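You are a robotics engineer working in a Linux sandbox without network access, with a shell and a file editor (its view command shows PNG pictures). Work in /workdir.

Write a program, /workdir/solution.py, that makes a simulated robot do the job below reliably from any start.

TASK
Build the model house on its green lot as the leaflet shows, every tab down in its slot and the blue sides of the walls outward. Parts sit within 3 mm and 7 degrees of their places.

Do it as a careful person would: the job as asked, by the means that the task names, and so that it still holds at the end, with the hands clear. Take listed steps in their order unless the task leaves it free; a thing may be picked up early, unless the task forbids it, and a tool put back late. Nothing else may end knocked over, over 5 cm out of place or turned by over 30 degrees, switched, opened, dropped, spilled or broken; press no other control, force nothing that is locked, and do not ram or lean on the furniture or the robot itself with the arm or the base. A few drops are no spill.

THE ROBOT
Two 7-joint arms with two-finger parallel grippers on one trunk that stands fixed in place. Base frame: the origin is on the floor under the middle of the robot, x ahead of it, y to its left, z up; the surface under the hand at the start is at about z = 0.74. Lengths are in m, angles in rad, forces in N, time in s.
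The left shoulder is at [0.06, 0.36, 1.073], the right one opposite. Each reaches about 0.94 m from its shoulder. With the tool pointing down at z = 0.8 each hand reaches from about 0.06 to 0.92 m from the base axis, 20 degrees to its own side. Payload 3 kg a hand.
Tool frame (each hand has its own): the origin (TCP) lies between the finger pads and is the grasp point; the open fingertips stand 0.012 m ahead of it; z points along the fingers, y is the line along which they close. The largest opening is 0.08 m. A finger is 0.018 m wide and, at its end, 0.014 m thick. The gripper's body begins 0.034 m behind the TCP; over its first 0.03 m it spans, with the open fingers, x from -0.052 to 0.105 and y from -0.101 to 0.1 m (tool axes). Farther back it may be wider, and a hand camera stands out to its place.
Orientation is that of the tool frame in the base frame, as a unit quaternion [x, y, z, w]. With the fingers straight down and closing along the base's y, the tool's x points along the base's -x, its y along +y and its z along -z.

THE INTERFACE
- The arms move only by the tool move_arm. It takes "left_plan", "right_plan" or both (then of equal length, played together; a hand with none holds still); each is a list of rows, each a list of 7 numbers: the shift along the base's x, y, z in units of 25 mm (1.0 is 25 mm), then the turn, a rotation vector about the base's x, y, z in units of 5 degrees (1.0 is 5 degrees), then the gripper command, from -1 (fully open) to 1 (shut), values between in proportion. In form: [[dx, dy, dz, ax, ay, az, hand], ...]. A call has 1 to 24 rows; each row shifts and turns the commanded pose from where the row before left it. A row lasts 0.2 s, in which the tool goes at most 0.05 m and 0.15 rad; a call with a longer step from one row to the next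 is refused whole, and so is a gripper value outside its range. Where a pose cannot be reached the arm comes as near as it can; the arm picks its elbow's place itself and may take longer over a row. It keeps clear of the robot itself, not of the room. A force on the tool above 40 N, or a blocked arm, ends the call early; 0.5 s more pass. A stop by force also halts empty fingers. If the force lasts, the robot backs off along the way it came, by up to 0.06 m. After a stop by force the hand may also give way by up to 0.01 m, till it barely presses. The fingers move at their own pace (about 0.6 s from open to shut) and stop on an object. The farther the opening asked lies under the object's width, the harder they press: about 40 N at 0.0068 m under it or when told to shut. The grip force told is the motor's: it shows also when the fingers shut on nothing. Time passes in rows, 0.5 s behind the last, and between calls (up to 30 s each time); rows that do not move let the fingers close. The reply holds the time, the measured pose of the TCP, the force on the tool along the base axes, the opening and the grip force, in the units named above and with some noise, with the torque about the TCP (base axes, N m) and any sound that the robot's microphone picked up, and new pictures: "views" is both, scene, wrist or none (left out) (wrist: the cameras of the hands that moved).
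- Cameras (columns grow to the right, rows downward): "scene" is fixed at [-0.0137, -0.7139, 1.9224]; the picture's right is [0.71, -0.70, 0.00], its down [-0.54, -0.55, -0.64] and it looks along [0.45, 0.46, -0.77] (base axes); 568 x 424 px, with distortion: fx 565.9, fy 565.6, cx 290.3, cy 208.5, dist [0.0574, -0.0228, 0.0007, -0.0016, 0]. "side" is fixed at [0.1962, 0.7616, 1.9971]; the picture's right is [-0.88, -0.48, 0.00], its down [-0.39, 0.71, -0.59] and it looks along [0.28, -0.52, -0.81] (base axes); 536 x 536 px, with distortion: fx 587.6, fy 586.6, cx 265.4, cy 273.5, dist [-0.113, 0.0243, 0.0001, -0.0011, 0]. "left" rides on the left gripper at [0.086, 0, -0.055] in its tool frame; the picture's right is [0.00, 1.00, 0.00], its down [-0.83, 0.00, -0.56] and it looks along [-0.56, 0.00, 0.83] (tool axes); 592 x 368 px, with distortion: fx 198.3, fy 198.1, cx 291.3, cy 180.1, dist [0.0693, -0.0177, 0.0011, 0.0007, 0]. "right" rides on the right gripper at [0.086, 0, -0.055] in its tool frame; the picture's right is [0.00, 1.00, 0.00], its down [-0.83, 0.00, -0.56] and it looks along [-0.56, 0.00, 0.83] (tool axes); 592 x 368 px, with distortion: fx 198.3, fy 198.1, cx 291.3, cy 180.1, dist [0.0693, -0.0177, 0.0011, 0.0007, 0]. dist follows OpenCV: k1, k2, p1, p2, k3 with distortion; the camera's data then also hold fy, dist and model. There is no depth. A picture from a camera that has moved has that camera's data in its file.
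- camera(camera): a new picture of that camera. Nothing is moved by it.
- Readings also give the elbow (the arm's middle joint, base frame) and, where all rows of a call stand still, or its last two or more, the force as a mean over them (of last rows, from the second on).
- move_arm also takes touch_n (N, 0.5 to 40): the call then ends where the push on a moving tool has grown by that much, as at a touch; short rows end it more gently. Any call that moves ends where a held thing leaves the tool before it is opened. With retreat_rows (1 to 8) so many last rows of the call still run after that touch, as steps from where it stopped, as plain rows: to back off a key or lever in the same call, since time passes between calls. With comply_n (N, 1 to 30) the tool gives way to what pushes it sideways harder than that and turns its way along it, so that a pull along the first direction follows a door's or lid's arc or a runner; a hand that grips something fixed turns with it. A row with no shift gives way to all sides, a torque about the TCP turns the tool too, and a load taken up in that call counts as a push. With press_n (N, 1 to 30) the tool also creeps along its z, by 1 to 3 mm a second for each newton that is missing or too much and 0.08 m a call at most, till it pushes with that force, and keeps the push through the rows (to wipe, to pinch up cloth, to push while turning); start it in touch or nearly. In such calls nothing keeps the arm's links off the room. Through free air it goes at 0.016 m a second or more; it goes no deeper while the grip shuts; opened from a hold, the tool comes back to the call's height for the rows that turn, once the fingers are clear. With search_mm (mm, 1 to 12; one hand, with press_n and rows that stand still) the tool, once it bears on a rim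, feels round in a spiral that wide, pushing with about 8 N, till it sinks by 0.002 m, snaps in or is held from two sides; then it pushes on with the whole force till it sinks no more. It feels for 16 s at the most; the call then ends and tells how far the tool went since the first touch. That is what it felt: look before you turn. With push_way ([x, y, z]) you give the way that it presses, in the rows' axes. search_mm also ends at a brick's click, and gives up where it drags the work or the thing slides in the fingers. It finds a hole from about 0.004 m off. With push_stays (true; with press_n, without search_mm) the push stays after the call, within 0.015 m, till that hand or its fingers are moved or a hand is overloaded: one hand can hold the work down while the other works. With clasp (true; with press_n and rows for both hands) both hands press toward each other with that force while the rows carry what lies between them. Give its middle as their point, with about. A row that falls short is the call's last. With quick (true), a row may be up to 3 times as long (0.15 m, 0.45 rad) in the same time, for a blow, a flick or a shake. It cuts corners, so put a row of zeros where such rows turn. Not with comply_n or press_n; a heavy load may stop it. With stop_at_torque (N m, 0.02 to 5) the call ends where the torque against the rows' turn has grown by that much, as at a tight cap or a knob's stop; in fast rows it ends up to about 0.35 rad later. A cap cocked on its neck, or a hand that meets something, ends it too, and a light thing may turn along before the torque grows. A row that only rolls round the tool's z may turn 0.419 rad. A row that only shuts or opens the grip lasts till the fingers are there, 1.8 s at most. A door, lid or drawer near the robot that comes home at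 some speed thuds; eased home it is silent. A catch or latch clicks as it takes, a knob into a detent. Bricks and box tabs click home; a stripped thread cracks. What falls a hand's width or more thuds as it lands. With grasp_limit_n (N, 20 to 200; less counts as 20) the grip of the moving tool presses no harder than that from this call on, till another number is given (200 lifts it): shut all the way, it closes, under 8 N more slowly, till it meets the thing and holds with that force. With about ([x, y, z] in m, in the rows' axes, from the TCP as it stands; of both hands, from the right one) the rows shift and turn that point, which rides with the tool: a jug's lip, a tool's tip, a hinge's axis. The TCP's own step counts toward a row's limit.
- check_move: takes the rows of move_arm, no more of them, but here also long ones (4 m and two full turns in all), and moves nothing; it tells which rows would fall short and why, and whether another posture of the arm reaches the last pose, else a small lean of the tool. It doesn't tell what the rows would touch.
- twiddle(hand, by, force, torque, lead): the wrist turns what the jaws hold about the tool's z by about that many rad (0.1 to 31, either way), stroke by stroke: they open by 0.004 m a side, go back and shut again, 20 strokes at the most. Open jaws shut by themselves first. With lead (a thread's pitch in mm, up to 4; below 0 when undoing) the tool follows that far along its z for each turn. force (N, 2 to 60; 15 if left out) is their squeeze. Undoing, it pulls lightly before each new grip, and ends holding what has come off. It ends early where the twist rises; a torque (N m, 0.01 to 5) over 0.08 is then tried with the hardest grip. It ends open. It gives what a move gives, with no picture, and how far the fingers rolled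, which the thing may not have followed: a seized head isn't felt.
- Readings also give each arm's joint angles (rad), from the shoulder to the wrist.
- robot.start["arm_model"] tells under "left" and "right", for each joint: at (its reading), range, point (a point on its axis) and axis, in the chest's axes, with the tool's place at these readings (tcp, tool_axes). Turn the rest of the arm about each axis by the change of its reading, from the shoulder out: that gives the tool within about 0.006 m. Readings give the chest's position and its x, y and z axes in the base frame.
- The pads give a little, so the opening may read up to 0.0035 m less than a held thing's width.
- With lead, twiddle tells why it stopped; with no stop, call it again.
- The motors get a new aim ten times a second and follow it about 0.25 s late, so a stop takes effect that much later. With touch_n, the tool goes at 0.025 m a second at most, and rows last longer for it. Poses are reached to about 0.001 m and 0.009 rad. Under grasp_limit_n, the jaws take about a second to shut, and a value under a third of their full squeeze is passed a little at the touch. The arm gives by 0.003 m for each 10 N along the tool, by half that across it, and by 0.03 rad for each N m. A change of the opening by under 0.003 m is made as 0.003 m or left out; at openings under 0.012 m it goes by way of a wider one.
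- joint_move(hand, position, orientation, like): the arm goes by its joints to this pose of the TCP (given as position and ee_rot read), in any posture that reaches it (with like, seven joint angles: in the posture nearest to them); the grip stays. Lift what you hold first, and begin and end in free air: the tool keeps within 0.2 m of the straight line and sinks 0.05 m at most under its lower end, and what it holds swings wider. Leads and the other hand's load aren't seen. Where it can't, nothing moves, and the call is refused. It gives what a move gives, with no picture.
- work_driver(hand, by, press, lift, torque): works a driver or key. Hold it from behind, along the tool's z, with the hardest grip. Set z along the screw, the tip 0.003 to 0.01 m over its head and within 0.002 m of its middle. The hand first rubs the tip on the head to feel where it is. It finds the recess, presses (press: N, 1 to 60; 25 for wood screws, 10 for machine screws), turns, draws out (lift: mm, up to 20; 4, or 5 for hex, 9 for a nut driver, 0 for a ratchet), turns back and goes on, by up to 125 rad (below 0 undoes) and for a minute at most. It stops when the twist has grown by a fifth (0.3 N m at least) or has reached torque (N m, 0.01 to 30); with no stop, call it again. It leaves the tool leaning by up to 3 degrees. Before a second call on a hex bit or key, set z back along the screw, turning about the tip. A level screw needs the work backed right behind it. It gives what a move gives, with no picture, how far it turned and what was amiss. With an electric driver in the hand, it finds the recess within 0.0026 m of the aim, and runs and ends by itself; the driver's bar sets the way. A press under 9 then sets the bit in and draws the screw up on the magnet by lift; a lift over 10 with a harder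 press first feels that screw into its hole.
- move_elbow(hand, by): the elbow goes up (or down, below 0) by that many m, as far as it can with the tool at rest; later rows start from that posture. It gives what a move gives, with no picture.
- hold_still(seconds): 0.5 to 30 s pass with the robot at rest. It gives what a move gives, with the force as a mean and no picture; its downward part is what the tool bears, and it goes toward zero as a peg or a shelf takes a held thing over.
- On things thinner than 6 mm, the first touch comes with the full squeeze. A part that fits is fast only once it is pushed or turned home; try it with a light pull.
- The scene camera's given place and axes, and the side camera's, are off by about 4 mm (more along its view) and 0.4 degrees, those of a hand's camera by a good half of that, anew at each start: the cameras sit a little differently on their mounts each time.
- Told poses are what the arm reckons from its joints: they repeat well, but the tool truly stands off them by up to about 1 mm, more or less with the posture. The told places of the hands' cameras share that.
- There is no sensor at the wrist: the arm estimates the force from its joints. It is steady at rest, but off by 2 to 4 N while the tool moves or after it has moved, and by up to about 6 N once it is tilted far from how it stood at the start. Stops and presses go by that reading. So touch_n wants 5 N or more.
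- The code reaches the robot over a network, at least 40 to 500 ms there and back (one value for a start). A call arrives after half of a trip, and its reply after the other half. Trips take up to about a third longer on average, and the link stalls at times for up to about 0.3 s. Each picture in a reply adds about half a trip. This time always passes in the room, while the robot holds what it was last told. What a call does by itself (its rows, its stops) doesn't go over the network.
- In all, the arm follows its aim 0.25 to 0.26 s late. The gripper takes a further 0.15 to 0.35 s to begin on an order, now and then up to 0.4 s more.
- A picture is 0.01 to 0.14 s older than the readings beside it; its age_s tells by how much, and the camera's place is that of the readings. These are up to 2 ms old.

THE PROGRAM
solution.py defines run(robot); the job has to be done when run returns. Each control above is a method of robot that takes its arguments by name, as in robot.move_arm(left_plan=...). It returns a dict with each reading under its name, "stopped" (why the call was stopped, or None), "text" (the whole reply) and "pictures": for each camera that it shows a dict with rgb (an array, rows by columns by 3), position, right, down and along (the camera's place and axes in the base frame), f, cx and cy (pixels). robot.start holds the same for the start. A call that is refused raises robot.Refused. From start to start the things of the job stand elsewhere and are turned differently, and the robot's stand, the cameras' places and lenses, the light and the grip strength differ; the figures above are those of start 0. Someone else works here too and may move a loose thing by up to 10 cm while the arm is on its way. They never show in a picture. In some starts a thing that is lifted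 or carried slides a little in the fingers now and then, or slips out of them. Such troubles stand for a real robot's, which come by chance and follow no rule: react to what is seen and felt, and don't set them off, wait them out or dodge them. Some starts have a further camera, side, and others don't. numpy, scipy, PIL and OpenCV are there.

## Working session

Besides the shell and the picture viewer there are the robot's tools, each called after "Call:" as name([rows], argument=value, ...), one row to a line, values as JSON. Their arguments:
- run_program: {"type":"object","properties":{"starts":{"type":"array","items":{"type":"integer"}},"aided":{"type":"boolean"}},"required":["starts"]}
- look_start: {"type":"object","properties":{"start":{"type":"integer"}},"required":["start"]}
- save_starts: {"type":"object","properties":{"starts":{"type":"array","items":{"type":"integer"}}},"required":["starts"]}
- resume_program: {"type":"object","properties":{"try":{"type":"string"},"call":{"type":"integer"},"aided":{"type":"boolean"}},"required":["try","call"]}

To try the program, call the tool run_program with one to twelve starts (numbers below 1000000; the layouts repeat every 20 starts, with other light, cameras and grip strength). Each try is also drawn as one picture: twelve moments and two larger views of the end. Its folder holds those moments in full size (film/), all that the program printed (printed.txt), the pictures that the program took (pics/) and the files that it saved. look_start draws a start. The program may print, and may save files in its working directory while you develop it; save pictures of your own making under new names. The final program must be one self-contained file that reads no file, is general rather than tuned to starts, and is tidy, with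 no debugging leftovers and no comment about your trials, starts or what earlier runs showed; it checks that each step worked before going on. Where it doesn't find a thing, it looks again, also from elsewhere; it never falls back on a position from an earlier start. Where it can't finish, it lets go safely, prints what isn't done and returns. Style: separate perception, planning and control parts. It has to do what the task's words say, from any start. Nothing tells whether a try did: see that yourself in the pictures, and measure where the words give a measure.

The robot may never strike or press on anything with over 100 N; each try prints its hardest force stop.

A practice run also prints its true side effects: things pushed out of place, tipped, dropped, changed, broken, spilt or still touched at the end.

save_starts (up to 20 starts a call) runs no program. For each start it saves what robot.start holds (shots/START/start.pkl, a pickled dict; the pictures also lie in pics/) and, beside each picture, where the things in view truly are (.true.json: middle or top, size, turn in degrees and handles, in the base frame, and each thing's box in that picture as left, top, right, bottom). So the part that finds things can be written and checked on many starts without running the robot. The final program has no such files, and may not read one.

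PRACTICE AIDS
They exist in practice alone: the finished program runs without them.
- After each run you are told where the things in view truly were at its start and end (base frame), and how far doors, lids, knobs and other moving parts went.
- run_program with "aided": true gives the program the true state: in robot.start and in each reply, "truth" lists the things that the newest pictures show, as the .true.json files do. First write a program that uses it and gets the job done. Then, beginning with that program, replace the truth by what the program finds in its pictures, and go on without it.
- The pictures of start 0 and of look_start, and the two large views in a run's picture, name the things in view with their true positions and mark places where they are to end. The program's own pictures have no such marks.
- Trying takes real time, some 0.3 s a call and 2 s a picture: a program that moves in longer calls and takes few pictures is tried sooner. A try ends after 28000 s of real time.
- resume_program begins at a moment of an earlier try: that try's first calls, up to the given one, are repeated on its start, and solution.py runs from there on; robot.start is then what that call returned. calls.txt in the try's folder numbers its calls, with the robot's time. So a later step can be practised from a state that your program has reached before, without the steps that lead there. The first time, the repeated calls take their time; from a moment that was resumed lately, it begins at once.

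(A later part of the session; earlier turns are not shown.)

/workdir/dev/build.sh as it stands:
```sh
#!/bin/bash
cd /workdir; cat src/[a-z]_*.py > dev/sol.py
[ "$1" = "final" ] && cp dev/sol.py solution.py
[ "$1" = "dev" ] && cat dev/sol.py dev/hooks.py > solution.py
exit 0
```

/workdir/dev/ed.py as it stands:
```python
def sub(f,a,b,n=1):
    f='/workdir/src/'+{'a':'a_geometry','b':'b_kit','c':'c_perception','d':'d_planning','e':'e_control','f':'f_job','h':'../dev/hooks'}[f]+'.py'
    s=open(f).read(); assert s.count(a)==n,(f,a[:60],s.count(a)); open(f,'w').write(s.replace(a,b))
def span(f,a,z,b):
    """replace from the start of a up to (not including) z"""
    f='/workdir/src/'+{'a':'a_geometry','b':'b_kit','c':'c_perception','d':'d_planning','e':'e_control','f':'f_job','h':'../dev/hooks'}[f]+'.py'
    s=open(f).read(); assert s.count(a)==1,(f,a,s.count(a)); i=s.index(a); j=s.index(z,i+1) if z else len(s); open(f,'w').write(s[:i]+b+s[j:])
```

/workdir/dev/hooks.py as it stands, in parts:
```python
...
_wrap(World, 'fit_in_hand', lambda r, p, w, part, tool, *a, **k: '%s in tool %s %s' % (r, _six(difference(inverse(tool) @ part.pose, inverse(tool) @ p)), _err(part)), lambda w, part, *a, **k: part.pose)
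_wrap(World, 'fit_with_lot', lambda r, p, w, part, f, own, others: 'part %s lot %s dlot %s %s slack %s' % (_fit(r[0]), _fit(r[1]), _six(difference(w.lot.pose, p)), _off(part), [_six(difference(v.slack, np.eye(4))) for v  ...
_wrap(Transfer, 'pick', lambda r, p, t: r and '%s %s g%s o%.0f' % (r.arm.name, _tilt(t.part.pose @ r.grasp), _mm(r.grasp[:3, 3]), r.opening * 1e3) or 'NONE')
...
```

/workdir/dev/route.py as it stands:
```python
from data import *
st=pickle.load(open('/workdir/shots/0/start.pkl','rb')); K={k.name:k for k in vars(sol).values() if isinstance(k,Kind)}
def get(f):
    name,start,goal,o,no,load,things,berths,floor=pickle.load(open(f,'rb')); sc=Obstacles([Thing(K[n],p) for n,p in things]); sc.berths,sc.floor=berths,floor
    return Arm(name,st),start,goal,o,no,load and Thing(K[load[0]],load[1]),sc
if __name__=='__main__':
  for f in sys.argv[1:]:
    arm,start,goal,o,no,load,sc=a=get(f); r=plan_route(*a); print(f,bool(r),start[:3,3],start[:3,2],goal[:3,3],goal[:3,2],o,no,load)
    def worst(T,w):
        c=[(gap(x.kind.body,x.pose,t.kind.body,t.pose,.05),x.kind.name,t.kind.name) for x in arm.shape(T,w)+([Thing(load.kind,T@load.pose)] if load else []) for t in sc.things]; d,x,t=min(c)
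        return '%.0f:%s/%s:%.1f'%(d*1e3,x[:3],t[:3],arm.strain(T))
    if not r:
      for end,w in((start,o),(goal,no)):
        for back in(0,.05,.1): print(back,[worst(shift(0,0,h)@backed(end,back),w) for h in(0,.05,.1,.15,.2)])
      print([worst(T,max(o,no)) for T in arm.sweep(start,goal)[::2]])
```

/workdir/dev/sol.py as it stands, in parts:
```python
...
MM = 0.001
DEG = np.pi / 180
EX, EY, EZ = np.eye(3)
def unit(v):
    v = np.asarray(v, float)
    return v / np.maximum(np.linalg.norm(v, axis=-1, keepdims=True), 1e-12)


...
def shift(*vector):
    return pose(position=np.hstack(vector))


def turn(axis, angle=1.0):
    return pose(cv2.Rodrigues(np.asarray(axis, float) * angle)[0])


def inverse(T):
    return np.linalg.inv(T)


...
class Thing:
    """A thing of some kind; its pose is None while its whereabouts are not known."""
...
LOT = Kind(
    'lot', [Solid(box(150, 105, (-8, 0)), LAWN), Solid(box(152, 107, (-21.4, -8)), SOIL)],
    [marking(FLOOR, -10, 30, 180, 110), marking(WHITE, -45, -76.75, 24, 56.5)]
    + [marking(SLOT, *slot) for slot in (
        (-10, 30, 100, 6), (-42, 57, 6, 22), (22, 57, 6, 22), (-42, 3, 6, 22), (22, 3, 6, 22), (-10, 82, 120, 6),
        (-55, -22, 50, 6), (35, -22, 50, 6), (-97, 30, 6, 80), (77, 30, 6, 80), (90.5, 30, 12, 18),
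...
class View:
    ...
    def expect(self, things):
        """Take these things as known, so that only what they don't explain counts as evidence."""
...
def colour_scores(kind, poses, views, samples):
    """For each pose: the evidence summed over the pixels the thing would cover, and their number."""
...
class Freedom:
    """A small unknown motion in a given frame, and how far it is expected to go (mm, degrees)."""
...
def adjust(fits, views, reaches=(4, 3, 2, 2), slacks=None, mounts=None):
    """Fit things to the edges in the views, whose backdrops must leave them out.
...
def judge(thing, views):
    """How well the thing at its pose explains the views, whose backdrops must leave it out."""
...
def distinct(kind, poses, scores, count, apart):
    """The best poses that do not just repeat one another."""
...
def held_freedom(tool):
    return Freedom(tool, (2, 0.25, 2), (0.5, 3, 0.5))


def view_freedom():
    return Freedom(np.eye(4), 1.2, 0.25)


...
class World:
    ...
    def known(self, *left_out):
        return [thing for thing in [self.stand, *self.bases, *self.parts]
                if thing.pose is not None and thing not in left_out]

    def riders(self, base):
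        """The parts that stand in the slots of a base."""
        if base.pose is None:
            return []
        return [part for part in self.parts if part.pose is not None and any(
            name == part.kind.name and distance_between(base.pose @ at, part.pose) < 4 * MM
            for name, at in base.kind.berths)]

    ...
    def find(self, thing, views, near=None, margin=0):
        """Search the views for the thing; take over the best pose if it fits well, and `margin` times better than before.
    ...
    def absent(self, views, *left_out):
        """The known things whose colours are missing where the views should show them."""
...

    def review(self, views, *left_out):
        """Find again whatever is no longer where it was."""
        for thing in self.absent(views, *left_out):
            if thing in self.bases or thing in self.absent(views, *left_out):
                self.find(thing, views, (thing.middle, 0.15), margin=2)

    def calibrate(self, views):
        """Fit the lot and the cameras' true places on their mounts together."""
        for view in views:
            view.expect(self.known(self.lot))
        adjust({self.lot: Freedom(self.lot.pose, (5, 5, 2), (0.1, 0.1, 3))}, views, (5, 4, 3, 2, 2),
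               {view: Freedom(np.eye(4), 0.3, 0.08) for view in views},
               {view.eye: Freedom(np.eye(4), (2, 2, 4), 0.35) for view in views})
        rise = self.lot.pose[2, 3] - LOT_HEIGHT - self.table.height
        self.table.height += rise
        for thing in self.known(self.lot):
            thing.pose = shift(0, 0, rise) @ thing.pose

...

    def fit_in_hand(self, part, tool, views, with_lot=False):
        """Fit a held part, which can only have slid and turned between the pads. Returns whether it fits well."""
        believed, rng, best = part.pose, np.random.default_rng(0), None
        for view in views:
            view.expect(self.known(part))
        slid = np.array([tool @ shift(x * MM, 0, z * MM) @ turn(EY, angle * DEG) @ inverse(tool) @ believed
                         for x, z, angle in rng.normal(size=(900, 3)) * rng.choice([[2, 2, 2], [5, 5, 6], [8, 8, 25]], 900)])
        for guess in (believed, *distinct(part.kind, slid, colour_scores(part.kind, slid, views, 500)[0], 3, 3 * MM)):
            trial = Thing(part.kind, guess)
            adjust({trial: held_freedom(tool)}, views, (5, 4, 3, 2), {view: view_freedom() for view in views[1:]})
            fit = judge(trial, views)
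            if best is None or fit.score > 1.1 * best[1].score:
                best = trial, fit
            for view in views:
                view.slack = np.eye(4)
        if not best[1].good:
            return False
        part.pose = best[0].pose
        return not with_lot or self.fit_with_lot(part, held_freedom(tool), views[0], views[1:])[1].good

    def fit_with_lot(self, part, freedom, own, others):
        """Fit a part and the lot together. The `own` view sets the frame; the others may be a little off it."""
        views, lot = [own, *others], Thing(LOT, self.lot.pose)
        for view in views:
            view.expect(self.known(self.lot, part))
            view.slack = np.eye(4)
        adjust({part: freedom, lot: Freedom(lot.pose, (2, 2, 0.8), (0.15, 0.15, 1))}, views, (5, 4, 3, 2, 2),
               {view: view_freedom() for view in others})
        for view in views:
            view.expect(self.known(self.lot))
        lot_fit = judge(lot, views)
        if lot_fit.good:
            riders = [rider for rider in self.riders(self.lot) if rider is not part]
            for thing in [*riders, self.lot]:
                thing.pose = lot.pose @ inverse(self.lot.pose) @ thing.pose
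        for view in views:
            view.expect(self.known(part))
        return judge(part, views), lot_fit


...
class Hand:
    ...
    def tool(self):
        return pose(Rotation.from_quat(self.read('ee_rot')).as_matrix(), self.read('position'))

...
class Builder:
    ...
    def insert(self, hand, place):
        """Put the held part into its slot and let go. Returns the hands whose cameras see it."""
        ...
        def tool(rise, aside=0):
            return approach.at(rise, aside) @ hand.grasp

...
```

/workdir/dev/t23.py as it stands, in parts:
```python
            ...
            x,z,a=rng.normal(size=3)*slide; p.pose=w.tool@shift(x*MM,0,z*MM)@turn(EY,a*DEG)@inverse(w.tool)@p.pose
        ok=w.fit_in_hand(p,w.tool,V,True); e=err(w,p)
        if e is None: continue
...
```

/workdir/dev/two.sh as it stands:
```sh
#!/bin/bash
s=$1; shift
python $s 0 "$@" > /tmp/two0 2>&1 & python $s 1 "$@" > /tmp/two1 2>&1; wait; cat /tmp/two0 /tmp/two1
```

```bash
cd /workdir && cat dev/fake.py dev/t28.py dev/t5.py; cat dev/see.py
```

```text
"""fake.py layout[:droprate[:seed]] ... : kinematic stand-in for logic tests"""
import os,sys,pickle,types,time,copy
os.environ['OMP_NUM_THREADS']=os.environ['OPENBLAS_NUM_THREADS']='1'
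m=types.ModuleType('m'); exec(compile(open('/workdir/dev/sol.py').read()+open('/workdir/dev/hooks.py').read(),'sol','exec'),m.__dict__)
globals().update({k:v for k,v in vars(m).items() if k[0]!='_' and k not in('print','run')})
Hand.shape=property(lambda h:h.arm.shape(h.tool,h.width)); Hand.slouch=0; Hand.unwind=lambda h:None
class Fake:
    class Refused(Exception): pass
    def __init__(s,lay,rate,seed):
        P,T=pickle.load(open(f'/workdir/dev/world{lay}.pkl','rb')); s.w=w=World(); vars(w.table).update(T); s.rate=rate; s.rng=np.random.default_rng(seed); s.drops=0
        for t,p in zip([w.stand,*w.bases,*w.parts],P): t.pose=p
        st=pickle.load(open('/workdir/shots/0/start.pkl','rb')); s.t=0; s.H=('left','right'); s.arm={h:Arm(h,st) for h in s.H}; s.warned=set()
        s.tool={h:pose(Rotation.from_quat(st[h+'_ee_rot']).as_matrix(),st[h+'_position']) for h in s.H}; s.width={h:.08 for h in s.H}; s.held={}
        s.start=dict(st,**s.read())
    def read(s,stopped=None):
        r=dict(stopped=stopped,t=s.t,text='')
        for h in s.H: r.update({h+'_position':s.tool[h][:3,3].round(4).tolist(),h+'_ee_rot':Rotation.from_matrix(s.tool[h][:3,:3]).as_quat().round(3).tolist(),h+'_gripper_width':s.width[h],h+'_force':[0,0,0]})
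        return r
    def warn(s,*a):
        if a[:3] not in s.warned: s.warned.add(a[:3]); m._log('FAKE',*a)
    def fall(s,p,spread):
        w=s.w; k=p.kind
        for _ in range(50):
            T=turn(EZ,s.rng.uniform(0,7))@k.rests[s.rng.integers(1,len(k.rests))]; T[:3,3]=p.middle+s.rng.normal(size=3)*spread-apply(T,k.body.middle)
            T=Relief(w.known(p),w.table).rest(k,T[None])[0]; low=lowest(k,T)-w.table.height
            if low<1e-3 or abs(low-LOT_HEIGHT)<1e-3 and (np.abs(apply(inverse(w.lot.pose)@T,k.body.middle))[:2]<(.14,.1)).all(): break
        p.pose=T; m._log('FAKE fell',k.name,p.middle.round(3)*1e3)
    def grip(s,h,o):
        if h in s.held:
            if o>s.width[h]:
                p=s.held.pop(h)[0]; s.width[h]=o
                if any(q is p for q,_ in s.held.values()): return
                seats=[nearest_twin(p.kind,s.w.lot.pose@at,p.pose) for k,at,_ in LEAFLET_STEPS if k is p.kind]; seat=min(seats,key=lambda T:distance_between(T,p.pose))
                if distance_between(seat,p.pose)<.007: m._log('FAKE seated',m._six(difference(p.pose,seat))); p.pose=seat
                elif lowest(p.kind,p.pose)-s.w.table.height>.004: s.warn('let go high',p.kind.name,s.t); s.fall(p,.02)
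                else: p.pose=rested_pose(p,s.w.table)
            return
        if o<s.width[h]-.002:
            for p in s.w.parts:
                q=apply(inverse(s.tool[h])@p.pose,np.vstack([p.kind.skin.point,p.kind.body.wire])); q=q[(abs(q[:,0])<.009)&(abs(q[:,2]-.002)<.01)&(abs(q[:,1])<s.width[h]/2)]
                if len(q)>2 and np.ptp(q[:,1])>o:
                    p.pose=s.tool[h]@shift(0,-(q[:,1].max()+q[:,1].min())/2,0)@inverse(s.tool[h])@p.pose; s.held[h]=p,inverse(s.tool[h])@p.pose; s.width[h]=np.ptp(q[:,1]); return
        s.width[h]=o
    def move_arm(s,touch_n=None,press_n=None,**k):
        plans={h:k[h+'_plan'] for h in s.H if h+'_plan' in k}; s.t+=.6
        for n in range(len(next(iter(plans.values())))):
            s.t+=.2
            for h,rows in plans.items():
                r=np.array(rows[n]); step=np.r_[r[:3]*.025,r[3:6]*5*DEG]; assert np.linalg.norm(step[:3])<=.05 and np.linalg.norm(step[3:])<=.15 and len(rows)<=24,step
                T=nudge(s.tool[h],step+(n==0)*step.any()*np.r_[s.rng.normal(size=3)*2e-4,0,0,0]); s.grip(h,(1-r[6])*.04); p=None
                if h in s.held:
                    p,g=s.held[h]; q=inverse(s.w.lot.pose)@T@g
                    if touch_n and step[2]<0 and q[2,2]>.9 and q[2,3]<0 and abs(q[0,3])<.15 and abs(q[1,3])<.1: return s.read('as much as was asked')
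                    p.pose=T@g
                    if not touch_n and s.drops<3 and s.rng.random()<s.rate*np.linalg.norm(step[:3])/.4:
                        s.drops+=1; del s.held[h]; s.width[h]=0; s.fall(p,.06); return s.read('(%s hand): the held thing left the tool'%h)
                s.tool[h]=T; o=s.H[h=='left']; shape=s.arm[h].shape(T,s.width[h])
                if not np.isfinite(s.arm[h].strain(T)): s.warn('strain',h,round(s.t,-1))
                for a in shape+([p] if p and not touch_n and step.any() else []):
                    for b in s.w.known(p)+s.arm[o].shape(s.tool[o],s.width[o]):
                        if np.linalg.norm(a.middle-b.middle)<a.kind.body.radius+b.kind.body.radius and (d:=gap(a.kind.body,a.pose,b.kind.body,b.pose,.002))<-.0015: s.warn('hit',a.kind.name,b.kind.name,m._mm(d))
        return s.read()
    def camera(s,camera):
        h=camera; cam=s.tool[h]@CAMERA_ON_TOOL; v=View.__new__(View); v.told=cam; v.eye=Eye(); v.slack=np.eye(4); v.table=s.w.table
        v.focal,v.centre,v.size=396.,np.array([582.1,359.7]),np.array([1184,736]); o=s.H[h=='left']
        c=v.bare_table().draw(s.w.known()+fingers(s.tool[h],s.width[h])+s.arm[o].shape(s.tool[o],s.width[o]),cam)
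        gy,gx=np.gradient(c.nearness); X,Y=np.meshgrid(np.arange(1184)-582.1,np.arange(736)-359.7); N=unit(np.dstack([gx*396,gy*396,c.nearness-gx*X-gy*Y]))@cam[:3,:3].T
        tones=PAINT_TONES.copy(); tones[0]=(.5,.45,.4); rgb=(tones[c.paint]*150*(.72-N@(.1,.15,.28))[...,None]-8).astype(np.float32)
        rgb=cv2.GaussianBlur(cv2.resize(rgb,(592,368),interpolation=cv2.INTER_AREA),(0,0),.6); s.t+=.3
        rgb=np.clip(rgb+s.rng.normal(size=rgb.shape)*1.5,0,255).astype(np.uint8)
        truth=[dict(name=t.kind.name,centre=t.middle) for t in s.w.known()]
        return dict(stopped=None,truth=truth,pictures={h:dict(rgb=rgb,position=cam[:3,3],right=cam[:3,0],down=cam[:3,1],along=cam[:3,2],f=198.,cx=291.3,cy=180.1)})
for a in sys.argv[1:]:
    lay,rate,seed=(a.split(':')+['0','0'])[:3]; m._S.n=0; f=Fake(lay,float(rate),int(seed)); print('==',a); m.run(f,open(f'/tmp/fake{a.replace(":","_")}.txt','w'))
    print('truly unseated',[p.kind.name for p in f.w.parts if min(distance_between(f.w.lot.pose@at,p.pose) for k,at,_ in LEAFLET_STEPS if k is p.kind)>.001])
from see import *
import time
for n in (375,650):
    w,V=scene('011_start15',n,[n]); p=w.parts[11]
    print([(t.kind.name,(t.middle*1e3).round()) for t in w.known() if np.linalg.norm(t.middle-p.middle)<.25], p.pose[:3,2].round(2))
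    T=Transfer(w,w.arms,p,seat_on_lot(w,LEAFLET_STEPS[11]),[]); t0=time.time()
    for arm in w.arms:
        c=T.rough_costs(arm,p.pose,T.grasps); ok=[k for k, in in_order(c+T.grasps.costs,300) if T.can_pick(arm,k)]
        s=T.seat_costs(arm,T.grasps); pl=[n for k,n in in_order(s+T.grasps.costs,300) if T.can_place(arm,k,n)]
        print(arm.name,len(c),np.isfinite(c).sum(),len(ok),'seat',np.isfinite(s).sum(),len(pl), 'both',(np.isfinite(c)&np.isfinite(s).any(0)).sum())
    print(T.direct(),T.by_handover(),time.time()-t0, w.lot.pose[:3,3], heading(w.lot.pose)/DEG)
    st=staging_ground(T); print(st and st.costs[:3], st and Transfer(w,w.arms,p,st,[]).pick())
from data import *
def err(th,tr):
    t=tr.truth; R=th.pose[:3,:3]; tilt=np.degrees(np.arccos(R[2,2])); dy=(heading(th.pose)/DEG-t['yaw']+180)%360-180
    if len(th.kind.twins)==2: dy=(dy+90)%180-90
    if len(th.kind.twins)>2: dy=0
    return np.linalg.norm(th.middle-t['centre'])*1e3,dy,tilt-t['tilt']
if __name__=='__main__':
  for s in map(int,sys.argv[1:]):
    eyes,V,things=load(s); table=V[0].table; S=V[:8]; known=[]; out=[]; t0=time.time()
    for kind in (STAND,LOT,RACK,STRIP,ROOF,CHIMNEY,CHERRY,CYPRESS,CYPRESS,SIGN,PORCH):
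        r=search(kind,S,known,table,level=kind in(LOT,RACK,STRIP)) if kind is not STAND else (lambda t:(t,judge(t,S)))(find_stand(S,table))
        if r is None: out.append(kind.name+' NONE'); continue
        th,f=r; known.append(th)
        if kind is LOT:
            e0=err(th,things[0]); things[0].pose=th.pose; calibrate(eyes,V,things); th.pose=things[0].pose
        if kind is RACK:
            c=(things[1].middle+things[8].middle)/2; e=(np.linalg.norm((th.middle-c)[:2])*1e3,(heading(th.pose)/DEG-things[1].truth['yaw']+90)%180-90,0); known+=things[1:9]
        elif kind is STRIP: e=(np.linalg.norm((apply(th.pose,np.array([-.125,0,0]))-things[9].middle)[:2])*1e3,0,0)
        elif kind is STAND: e=(th.pose[0,3]*100,heading(th.pose)/DEG,0)
        else: e=min(err(th,t) for t in things if t.kind is kind)
        out.append('%s %.0f/%.0f/%.0f (%.1f %.2f)'%(kind.name[:4],*e,f.colour,f.edges))
    print(s,table.low[1].round(2),table.high[1].round(2),' '.join(out),round(time.time()-t0))
    sheet([overlay(V[i],known) for i in (0,1,2,6)],2)
"""see.py RUN scale w h name call[,call..]: state after each call, last two views with overlay, centred on the named (or held) part. Caches states."""
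from replay import *
import functools
def states(run,calls):
    f=f'/tmp/{run}.states'; S=pickle.load(open(f,'rb')) if os.path.exists(f) else None
    if S is None:
        m=module(run); S={}; shots=[]
        class F(Fake):
            def __getattr__(s,name):
                g=Fake.__getattr__(s,name)
                def call(**k):
                    b=m._S.builder; W=b.world
                    S[s.n]=dict(poses=[t.pose for t in [W.stand,*W.bases,*W.parts]],table=dict(vars(W.table)),hands=[(h.name,h.eye.mount,h.eye.table_colour,h.part and W.parts.index(h.part),h.grasp,h.part_width,h.tool,h.width) for h in b.rig.hands],placed=len(b.placed))
                    return g(**k)
                return call
        try: m.run(F(run,10**9),open(os.devnull,'w'))
        except Stop: pass
        pickle.dump(S,open(f,'wb'))
    return S
from data import *
def scene(run,n,pics=None):
    """world as believed after call n (just before n+1), with the views of the given calls"""
    S=states(run,0)[n]; w=World(); vars(w.table).update(S['table'])
    for t,p in zip([w.stand,*w.bases,*w.parts],S['poses']): t.pose=p
    eyes={}; w.held=None; w.S=S
    for name,mount,col,part,grasp,pw,tool,width in S['hands']:
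        e=eyes[name]=Eye(); e.mount,e.table_colour=mount,col
        if part is not None: w.held,w.tool,w.hand,w.grasp,w.width=w.parts[part],tool,name,grasp,pw
    V=[]; rd=None
    for i,(name,k,r) in enumerate(records(run)):
        if i==0: w.arms=[Arm(h,r) for h in('left','right')]; A=dict(zip(('left','right'),w.arms))
        if name!='camera': rd=r
        elif i in (pics or (n-1,n)):
            h=k['camera']; o='left' if h=='right' else 'right'; w.truth=r.get('truth')
            V.append(View(eyes[h],r['pictures'][h],fingers(tool_of(rd,h),rd[h+'_gripper_width'])+A[o].shape(tool_of(rd,o),rd[o+'_gripper_width'],np.array(rd[o+'_joint angles'])),w.known(),w.table))
        if i>=n: break
    return w,V
if __name__=='__main__':
    run,sc,W,H,name=sys.argv[1:6]; ims=[]
    for n in sys.argv[6:]:
        pics=list(map(int,n.split(','))); w,V=scene(run,pics[-1],pics if len(pics)>1 else None); p=w.held if name=='held' else w.parts[int(name)]
        ims+=[overlay(v,w.known(w.stand),float(sc),(p.middle,(int(W),int(H)))) for v in V]
    sheet(ims,min(4,len(ims)))
```

```bash
cd /workdir && dev/build.sh && cd dev && ls ../runs/011*/*.route* /tmp/fake*.route* && python route.py ../runs/011_start6/log.txt.route1 ../runs/011_start0/log.txt.route1 /tmp/fake8.txt.route1 2>&1 | cut -c1-330
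```

```text
../runs/011_start0/log.txt.route1
../runs/011_start0/log.txt.route2
../runs/011_start6/log.txt.route1
../runs/011_start6/log.txt.route2
../runs/011_start6/log.txt.route3
/tmp/fake8.txt.route1
/tmp/fake8.txt.route2
/tmp/fake8.txt.route3
../runs/011_start6/log.txt.route1 False [0.76 0.04 0.85] [ 0.01 -0.87 -0.49] [0.76 0.05 0.85] [ 0.01 -0.68 -0.73] 0.024 0.024 <sol.Thing object at 0x7f7bf6548bf0>
0 ['1:cyp/roo:1.0', '-1:cyp/roo:1.0', '32:cyp/roo:0.9', '50:cyp/che:0.9', '50:cyp/che:0.9']
0.05 ['38:cyp/roo:0.9', '34:cyp/roo:0.9', '50:cyp/che:0.9', '50:cyp/che:0.8', '50:cyp/che:0.8']
0.1 ['50:cyp/che:0.9', '50:cyp/che:0.8', '50:cyp/che:0.8', '50:cyp/che:0.8', '50:cyp/che:0.8']
0 ['14:cyp/lot:0.7', '21:cyp/roo:0.6', '32:cyp/roo:0.6', '50:cyp/che:0.6', '50:cyp/che:0.6']
0.05 ['50:cyp/che:0.6', '50:cyp/che:0.6', '50:cyp/che:0.6', '50:cyp/che:0.6', '50:cyp/che:0.6']
0.1 ['50:cyp/che:0.6', '50:cyp/che:0.5', '50:cyp/che:0.5', '50:cyp/che:0.5', '50:cyp/che:0.6']
['8:cyp/roo:0.8', '14:cyp/lot:0.7']
../runs/011_start0/log.txt.route1 False [0.36 0.5  1.1 ] [ 0.    0.01 -1.  ] [0.59 0.27 0.93] [-0.89 -0.44 -0.14] 0.0789 0.039 None
0 ['50:fin/che:0.2', '50:fin/che:0.1', '50:fin/che:0.0', '50:fin/che:0.0', '50:fin/che:0.0']
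0.05 ['50:fin/che:0.1', '50:fin/che:0.0', '50:fin/che:0.0', '50:fin/che:0.0', '50:fin/che:0.0']
0.1 ['50:fin/che:0.0', '50:fin/che:0.0', '50:fin/che:0.0', '50:fin/che:0.0', '50:fin/che:0.0']
0 ['13:lim/han:0.5', '25:fin/han:0.5', '-5:fin/han:0.5', '12:fin/han:0.6', '39:fin/han:0.8']
0.05 ['8:lim/han:inf', '23:lim/han:inf', '28:lim/han:inf', '34:lim/han:inf', '36:lim/han:inf']
0.1 ['15:lim/han:inf', '24:lim/han:inf', '35:lim/han:inf', '41:lim/han:inf', '49:lim/han:inf']
['50:fin/che:0.1', '50:fin/che:0.1', '50:fin/che:0.0', '44:han/han:0.0', '37:han/han:0.0', '27:han/han:0.0', '21:fin/han:0.1', '12:han/han:0.1', '3:han/han:0.1', '8:fin/cyp:0.2', '13:lim/han:0.5']
/tmp/fake8.txt.route1 False [0.36 0.5  1.1 ] [ 0. -0. -1.] [0.59 0.26 0.89] [-0.93 -0.22 -0.28] 0.035 0.039 None
0 ['50:fin/che:0.2', '50:fin/che:0.1', '50:fin/che:0.0', '50:fin/che:0.0', '50:fin/che:0.0']
0.05 ['50:fin/che:0.1', '50:fin/che:0.0', '50:fin/che:0.0', '50:fin/che:0.0', '50:fin/che:0.0']
0.1 ['50:fin/che:0.0', '50:fin/che:0.0', '50:fin/che:0.0', '50:fin/che:0.0', '50:fin/che:0.0']
0 ['6:lim/han:0.4', '0:fin/han:0.4', '-7:fin/han:0.4', '8:fin/han:0.6', '47:lim/han:0.9']
0.05 ['-13:lim/han:inf', '5:lim/han:inf', '18:lim/han:inf', '34:lim/han:inf', '40:lim/han:inf']
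0.1 ['-4:lim/han:inf', '14:lim/han:inf', '25:lim/han:inf', '40:lim/han:inf', '50:fin/che:inf']
['50:fin/che:0.1', '50:fin/che:0.1', '50:fin/che:0.0', '39:han/han:0.0', '21:han/han:0.0', '-1:han/han:0.0', '-14:han/han:0.0', '-12:han/han:0.0', '-16:han/han:0.0', '3:han/han:0.1']
```

```bash
cd /workdir && cat > /tmp/e1.py <<'EOF'
import sys; sys.path.insert(0,'/workdir/dev')
from ed import *
# ---- perception
span('c','    def review(self, views, *left_out):','    def calibrate', '''    def review(self, views, *left_out):
        """Find again whatever loose thing is no longer where it was."""
        left_out = [*left_out, *self.riders(self.lot)]
        for thing in self.absent(views, *left_out):
            if thing in self.bases or thing in self.absent(views, *left_out):
                self.find(thing, views, (thing.middle, 0.15), margin=2)

''')
span('c','    def fit_in_hand(','    def fit_with_lot', '''    def best_fit(self, part, guesses, freedom, views):
        """Fit each guess within its freedom; a later one must do clearly better than an earlier one.

        The first view sets the frame, the others may be a little off it. Returns the pose and its fit.
        """
        best = None
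        for view in views:
            view.expect(self.known(part))
        for guess in guesses:
            trial = Thing(part.kind, guess)
            adjust({trial: freedom(guess)}, views, (5, 4, 3, 2), {view: view_freedom() for view in views[1:]})
            fit = judge(trial, views)
            if best is None or fit.score > 1.1 * best[1].score:
                best = trial.pose, fit
            for view in views:
                view.slack = np.eye(4)
        return best

    def fit_in_hand(self, part, tool, views):
        """Fit a held part, which can only have slid and turned between the pads. Returns whether it fits well."""
        rng, downhill = np.random.default_rng(0), unit(tool[2, 1] * tool[:3, 1] - EZ)
        for view in views:
            view.expect(self.known(part))
        slid = np.array([tool @ shift(x * MM, 0, z * MM) @ turn(EY, angle * DEG) @ inverse(tool) @ part.pose
                         for x, z, angle in rng.normal(size=(900, 3)) * rng.choice([[2, 2, 2], [5, 5, 6], [8, 8, 25]], 900)])
        guesses = [*(shift(sag * MM * downhill) @ part.pose for sag in (0, 3, 6, 9)),
                   *distinct(part.kind, slid, colour_scores(part.kind, slid, views, 500)[0], 3, 3 * MM)]
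        at, fit = self.best_fit(part, guesses, lambda _: held_freedom(tool), views)
        if fit.good:
            part.pose = at
        return fit.good

    def fit_in_slot(self, part, seat, views):
        """Fit a part that should stand in its slot, where it can only sit high or rock. Returns the fit."""
        guesses = [seat @ shift(0, 0, rise * MM) @ turn(EY, rock * DEG)
                   for rise, rock in ((0, 0), (3, 0), (6, 0), (3, 3), (3, -3))]
        part.pose = self.best_fit(part, guesses, slot_freedom, views)[0]
        return self.fit_with_lot(part, slot_freedom(part.pose), views)[0]

''')
sub('c','''    def fit_with_lot(self, part, freedom, own, others):
        """Fit a part and the lot together. The `own` view sets the frame; the others may be a little off it."""
        views, lot = [own, *others], Thing(LOT, self.lot.pose)
''','''    def fit_with_lot(self, part, freedom, views):
        """Fit a part and the lot together, in the frame of the first view. Returns how well each fits."""
        lot = Thing(LOT, self.lot.pose)
''')
sub('c','{view: view_freedom() for view in others})','{view: view_freedom() for view in views[1:]})')
sub('c','''    return Freedom(tool, (2, 0.25, 2), (0.5, 3, 0.5))
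''','''    return Freedom(tool, (2, 0.5, 2), (0.5, 3, 0.5))


def slot_freedom(at):
    return Freedom(at, (0.7, 0.7, 2), (1, 1.5, 1))
''')
sub('h',"lambda r, p, w, part, f, own, others:","lambda r, p, w, part, f, views:")
sub('h',"for v in others])","for v in views[1:]])")
EOF
python /tmp/e1.py && dev/build.sh && cd dev && sed -i 's/ok=w.fit_in_hand(p,w.tool,V,True); e=err(w,p)/ok=w.fit_in_hand(p,w.tool,V) and w.fit_with_lot(p,held_freedom(w.tool),V)[1].good; e=err(w,p)/' t23.py && export OMP_NUM_THREADS=1 OPENBLAS_NUM_THREADS=1 && time ./two.sh t23.py 4
```

```text
start0_0082 cross wall True [-0.3  0.4 -4.4  6.2] c2.1 e0.76 n2826
start0_0103 cross wall True [-0.4  2.2  1.   2.1] c2.3 e0.87 n2625
start0_0139 window wall True [-0.4 -0.6 -2.1  0.2] c2.6 e0.87 n4906
start0_0272 chimney True [ -7.9  -1.7 -10.5  16.6] c1.5 e0.60 n4259
start0_0346 cherry tree True [ 3.6 -5.1  6.3 43. ] c2.7 e0.86 n7235
start0_0501 cypress True [-3.2 -0.5  4.1  1.2] c2.4 e0.70 n3374
start0_0513 cypress False [2.9 0.5 0.3 2.3] c2.6 e0.39 n2659
start0_0580 cypress True [-5.2 -0.1  6.2  1.9] c2.5 e0.62 n3715
start0_0628 cypress True [-1.8 -0.4  1.5 -0.3] c2.5 e0.58 n3695
start0_0673 cypress False [ 0.3 -0.  -3.6 -1. ] c2.6 e0.45 n3518
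start15_0102 cross wall True [-0.7 -1.1 -3.3  3.5] c2.4 e0.92 n2414
start15_0199 gable True [ 0.8  2.  -0.5  1.5] c2.4 e0.85 n3411
start3_0144 window wall True [-0.3 -0.8 -0.2 -2.5] c2.7 e0.91 n6192
start3_0194 door wall False [  2.6 -41.9  13.  -41.9] c-1.3 e0.11 n7308
start3_0554 cypress True [ 1.6 -1.2 -0.7  2.9] c2.5 e0.76 n5176
start3_0584 cypress True [ 0.1 -0.9  1.1  3.5] c2.3 e0.75 n3022
start3_0609 cypress True [-0.8 -1.7  2.   5.7] c2.6 e0.78 n4107
start3_0629 cypress True [ 1.4 -2.4  0.8  0.3] c2.4 e0.75 n4083
start3_0707 cypress True [ 0.5 -0.9  0.9 -1.9] c2.6 e0.66 n5138
start3_0740 cypress True [ 1.5 -2.2  0.4  1.4] c2.4 e0.69 n4076
start6_0051 hall wall True [-0.3 -2.  -2.8 -3.4] c2.8 e0.89 n4801
start6_0057 hall wall True [ 0.6 -2.1  0.5  0.1] c2.9 e0.96 n4846
start6_0450 cherry tree True [-3.7 -0.4  3.5  1.3] c2.4 e0.63 n7487
start6_0460 cherry tree True [-0.2 -0.   0.1  3.4] c2.6 e0.83 n6986
54 good 24 bad; rms [0.58, 0.62, 0.57, 0.61, 8.54]
start0_0073 cross wall True [0.3 0.5 4.1 1.6] c1.5 e0.72 n3463
start0_0110 cross wall True [ 0.7  0.  -1.9  0.9] c2.2 e0.86 n2188
start0_0220 gable True [ 1.2 -1.5  2.1  1. ] c2.2 e0.87 n3578
start0_0352 cherry tree True [ 0.2  0.  -0.7  1.9] c2.6 e0.89 n7720
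start0_0510 cypress False [-1.9  0.3  3.4  1.4] c2.6 e0.34 n2917
start0_0515 cypress False [2.9 0.5 0.3 2.3] c2.6 e0.36 n2664
start0_0538 cypress True [-1.7  0.1  2.2 -0. ] c2.5 e0.63 n3734
start0_0582 cypress True [-3.8 -0.   4.   0.4] c2.6 e0.61 n3651
start0_0630 cypress True [-1.8 -0.3  1.6 -0.2] c2.5 e0.60 n3716
start0_0675 cypress True [-3.1 -0.9  2.6  0.2] c2.5 e0.60 n3719
start15_0111 cross wall True [-0.5 -1.8 -1.2  3.2] c2.1 e0.88 n2451
start15_0355 cherry tree True [ 0.4 -0.7 -1.3  2.9] c2.7 e0.88 n7357
start3_0136 window wall True [-0.3 -1.3  2.2  0.1] c2.5 e0.77 n6895
start3_0196 door wall False [ -3.7 -38.5   5.7 -41.3] c-1.1 e0.11 n6912
start3_0549 cypress True [ 0.6 -3.6 -0.1  0.2] c2.4 e0.68 n4161
start3_0557 cypress True [-0.7  0.   0.5 -3. ] c2.6 e0.79 n5207
start3_0568 cypress True [-0.9 -1.6  2.6  5.8] c2.5 e0.78 n4242
start3_0645 cypress True [-1.1 -0.5  1.3  4. ] c2.3 e0.69 n3053
start3_0653 cypress True [ 1.1 -2.1 -0.1  3.7] c2.6 e0.65 n5183
start3_0670 cypress True [-0.7 -1.2  1.1  3.1] c2.6 e0.78 n4136
start3_0725 cypress True [ 1.4 -0.5 -2.1  5.1] c2.6 e0.68 n5129
start3_0756 cypress True [ 1.9 -0.5 -1.2  1.5] c2.2 e0.79 n3219
start3_0800 cypress True [ 1.7 -1.6 -2.   3.5] c2.6 e0.67 n5186
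start6_0042 hall wall True [-0.2 -5.5 -1.6  0.6] c2.9 e0.85 n5435
start6_0054 hall wall True [ 0.3  3.3 -2.  -2.3] c2.9 e0.86 n4297
start6_0174 window wall False [-0.5  8.4  0.   6.5] c2.8 e0.24 n5726
start6_0500 cypress False [ 1.3 -1.5  1.   0.8] c2.2 e0.31 n2031
start6_0510 cypress True [ 0.3 -3.2 -1.8 15.9] c2.5 e0.91 n2042
53 good 28 bad; rms [0.57, 0.55, 0.62, 0.55, 8.57]
real	0m54.679s
user	1m42.940s
sys	0m0.929s
```

```bash
cd /workdir/dev && export OMP_NUM_THREADS=1 OPENBLAS_NUM_THREADS=1 && ./two.sh t23.py 0
```

```text
start0_0139 window wall True [-0.4 -0.7 -2.   0.3] c2.6 e0.87 n4914
start0_0501 cypress True [-1.7 -0.2  1.8  0.3] c2.4 e0.76 n3352
start0_0580 cypress True [-1.9  0.5  0.9 -0.6] c2.6 e0.64 n3554
start3_0144 window wall True [-0.2 -1.   0.4 -2.4] c2.7 e0.90 n6213
start3_0194 door wall False [ -3.3 -38.7  12.  -45.3] c-1.3 e0.12 n7040
start3_0592 cypress True [-0.2 -0.5  2.1 -4.4] c2.6 e0.75 n5066
start3_0617 cypress True [ 0.5 -0.3  0.3 -2.1] c2.6 e0.77 n5167
start3_0629 cypress True [ 0.3 -2.   1.7  3.9] c2.5 e0.77 n3956
start3_0637 cypress True [-0.3 -0.8  0.6 -1.8] c2.7 e0.77 n5173
start3_0707 cypress True [-0.3 -0.5  1.1 -2.6] c2.6 e0.65 n5123
start3_0778 cypress True [-0.9 -0.5  1.6  5.3] c2.6 e0.81 n4247
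start3_0814 cypress True [-0.  -1.4  2.3  3.6] c2.5 e0.75 n4339
start6_0051 hall wall True [-0.3 -2.  -0.5 -0.6] c2.9 e0.93 n4814
59 good 13 bad; rms [0.53, 0.54, 0.56, 0.46, 8.75]
start0_0510 cypress True [-5.1 -0.2  5.3 -1.4] c2.5 e0.63 n3249
start0_0582 cypress True [-3.1  0.1  3.4 -0.2] c2.5 e0.61 n3671
start15_0191 gable True [-0.1 -0.6  1.9  0.2] c2.1 e0.94 n4719
start3_0196 door wall False [ -3.3 -38.7  12.  -45.3] c-1.3 e0.12 n7041
start3_0587 cypress True [-0.4 -2.6  1.3  3.5] c2.4 e0.77 n4163
start3_0614 cypress True [ 0.4 -1.5 -0.5  3.4] c2.6 e0.64 n5082
start3_0626 cypress True [ 1.4 -2.6  1.5  1.9] c2.0 e0.77 n3325
start3_0670 cypress True [-0.6 -1.4  1.5  4.9] c2.6 e0.80 n4125
start3_0704 cypress True [ 0.4 -0.4  1.2  3. ] c2.5 e0.79 n4248
start3_0725 cypress True [-1.   1.   1.2 -3.8] c2.7 e0.66 n5097
start6_0042 hall wall True [-0.2 -4.3  0.   0.5] c2.8 e0.85 n5422
61 good 11 bad; rms [0.54, 0.5, 0.55, 0.55, 8.66]
```

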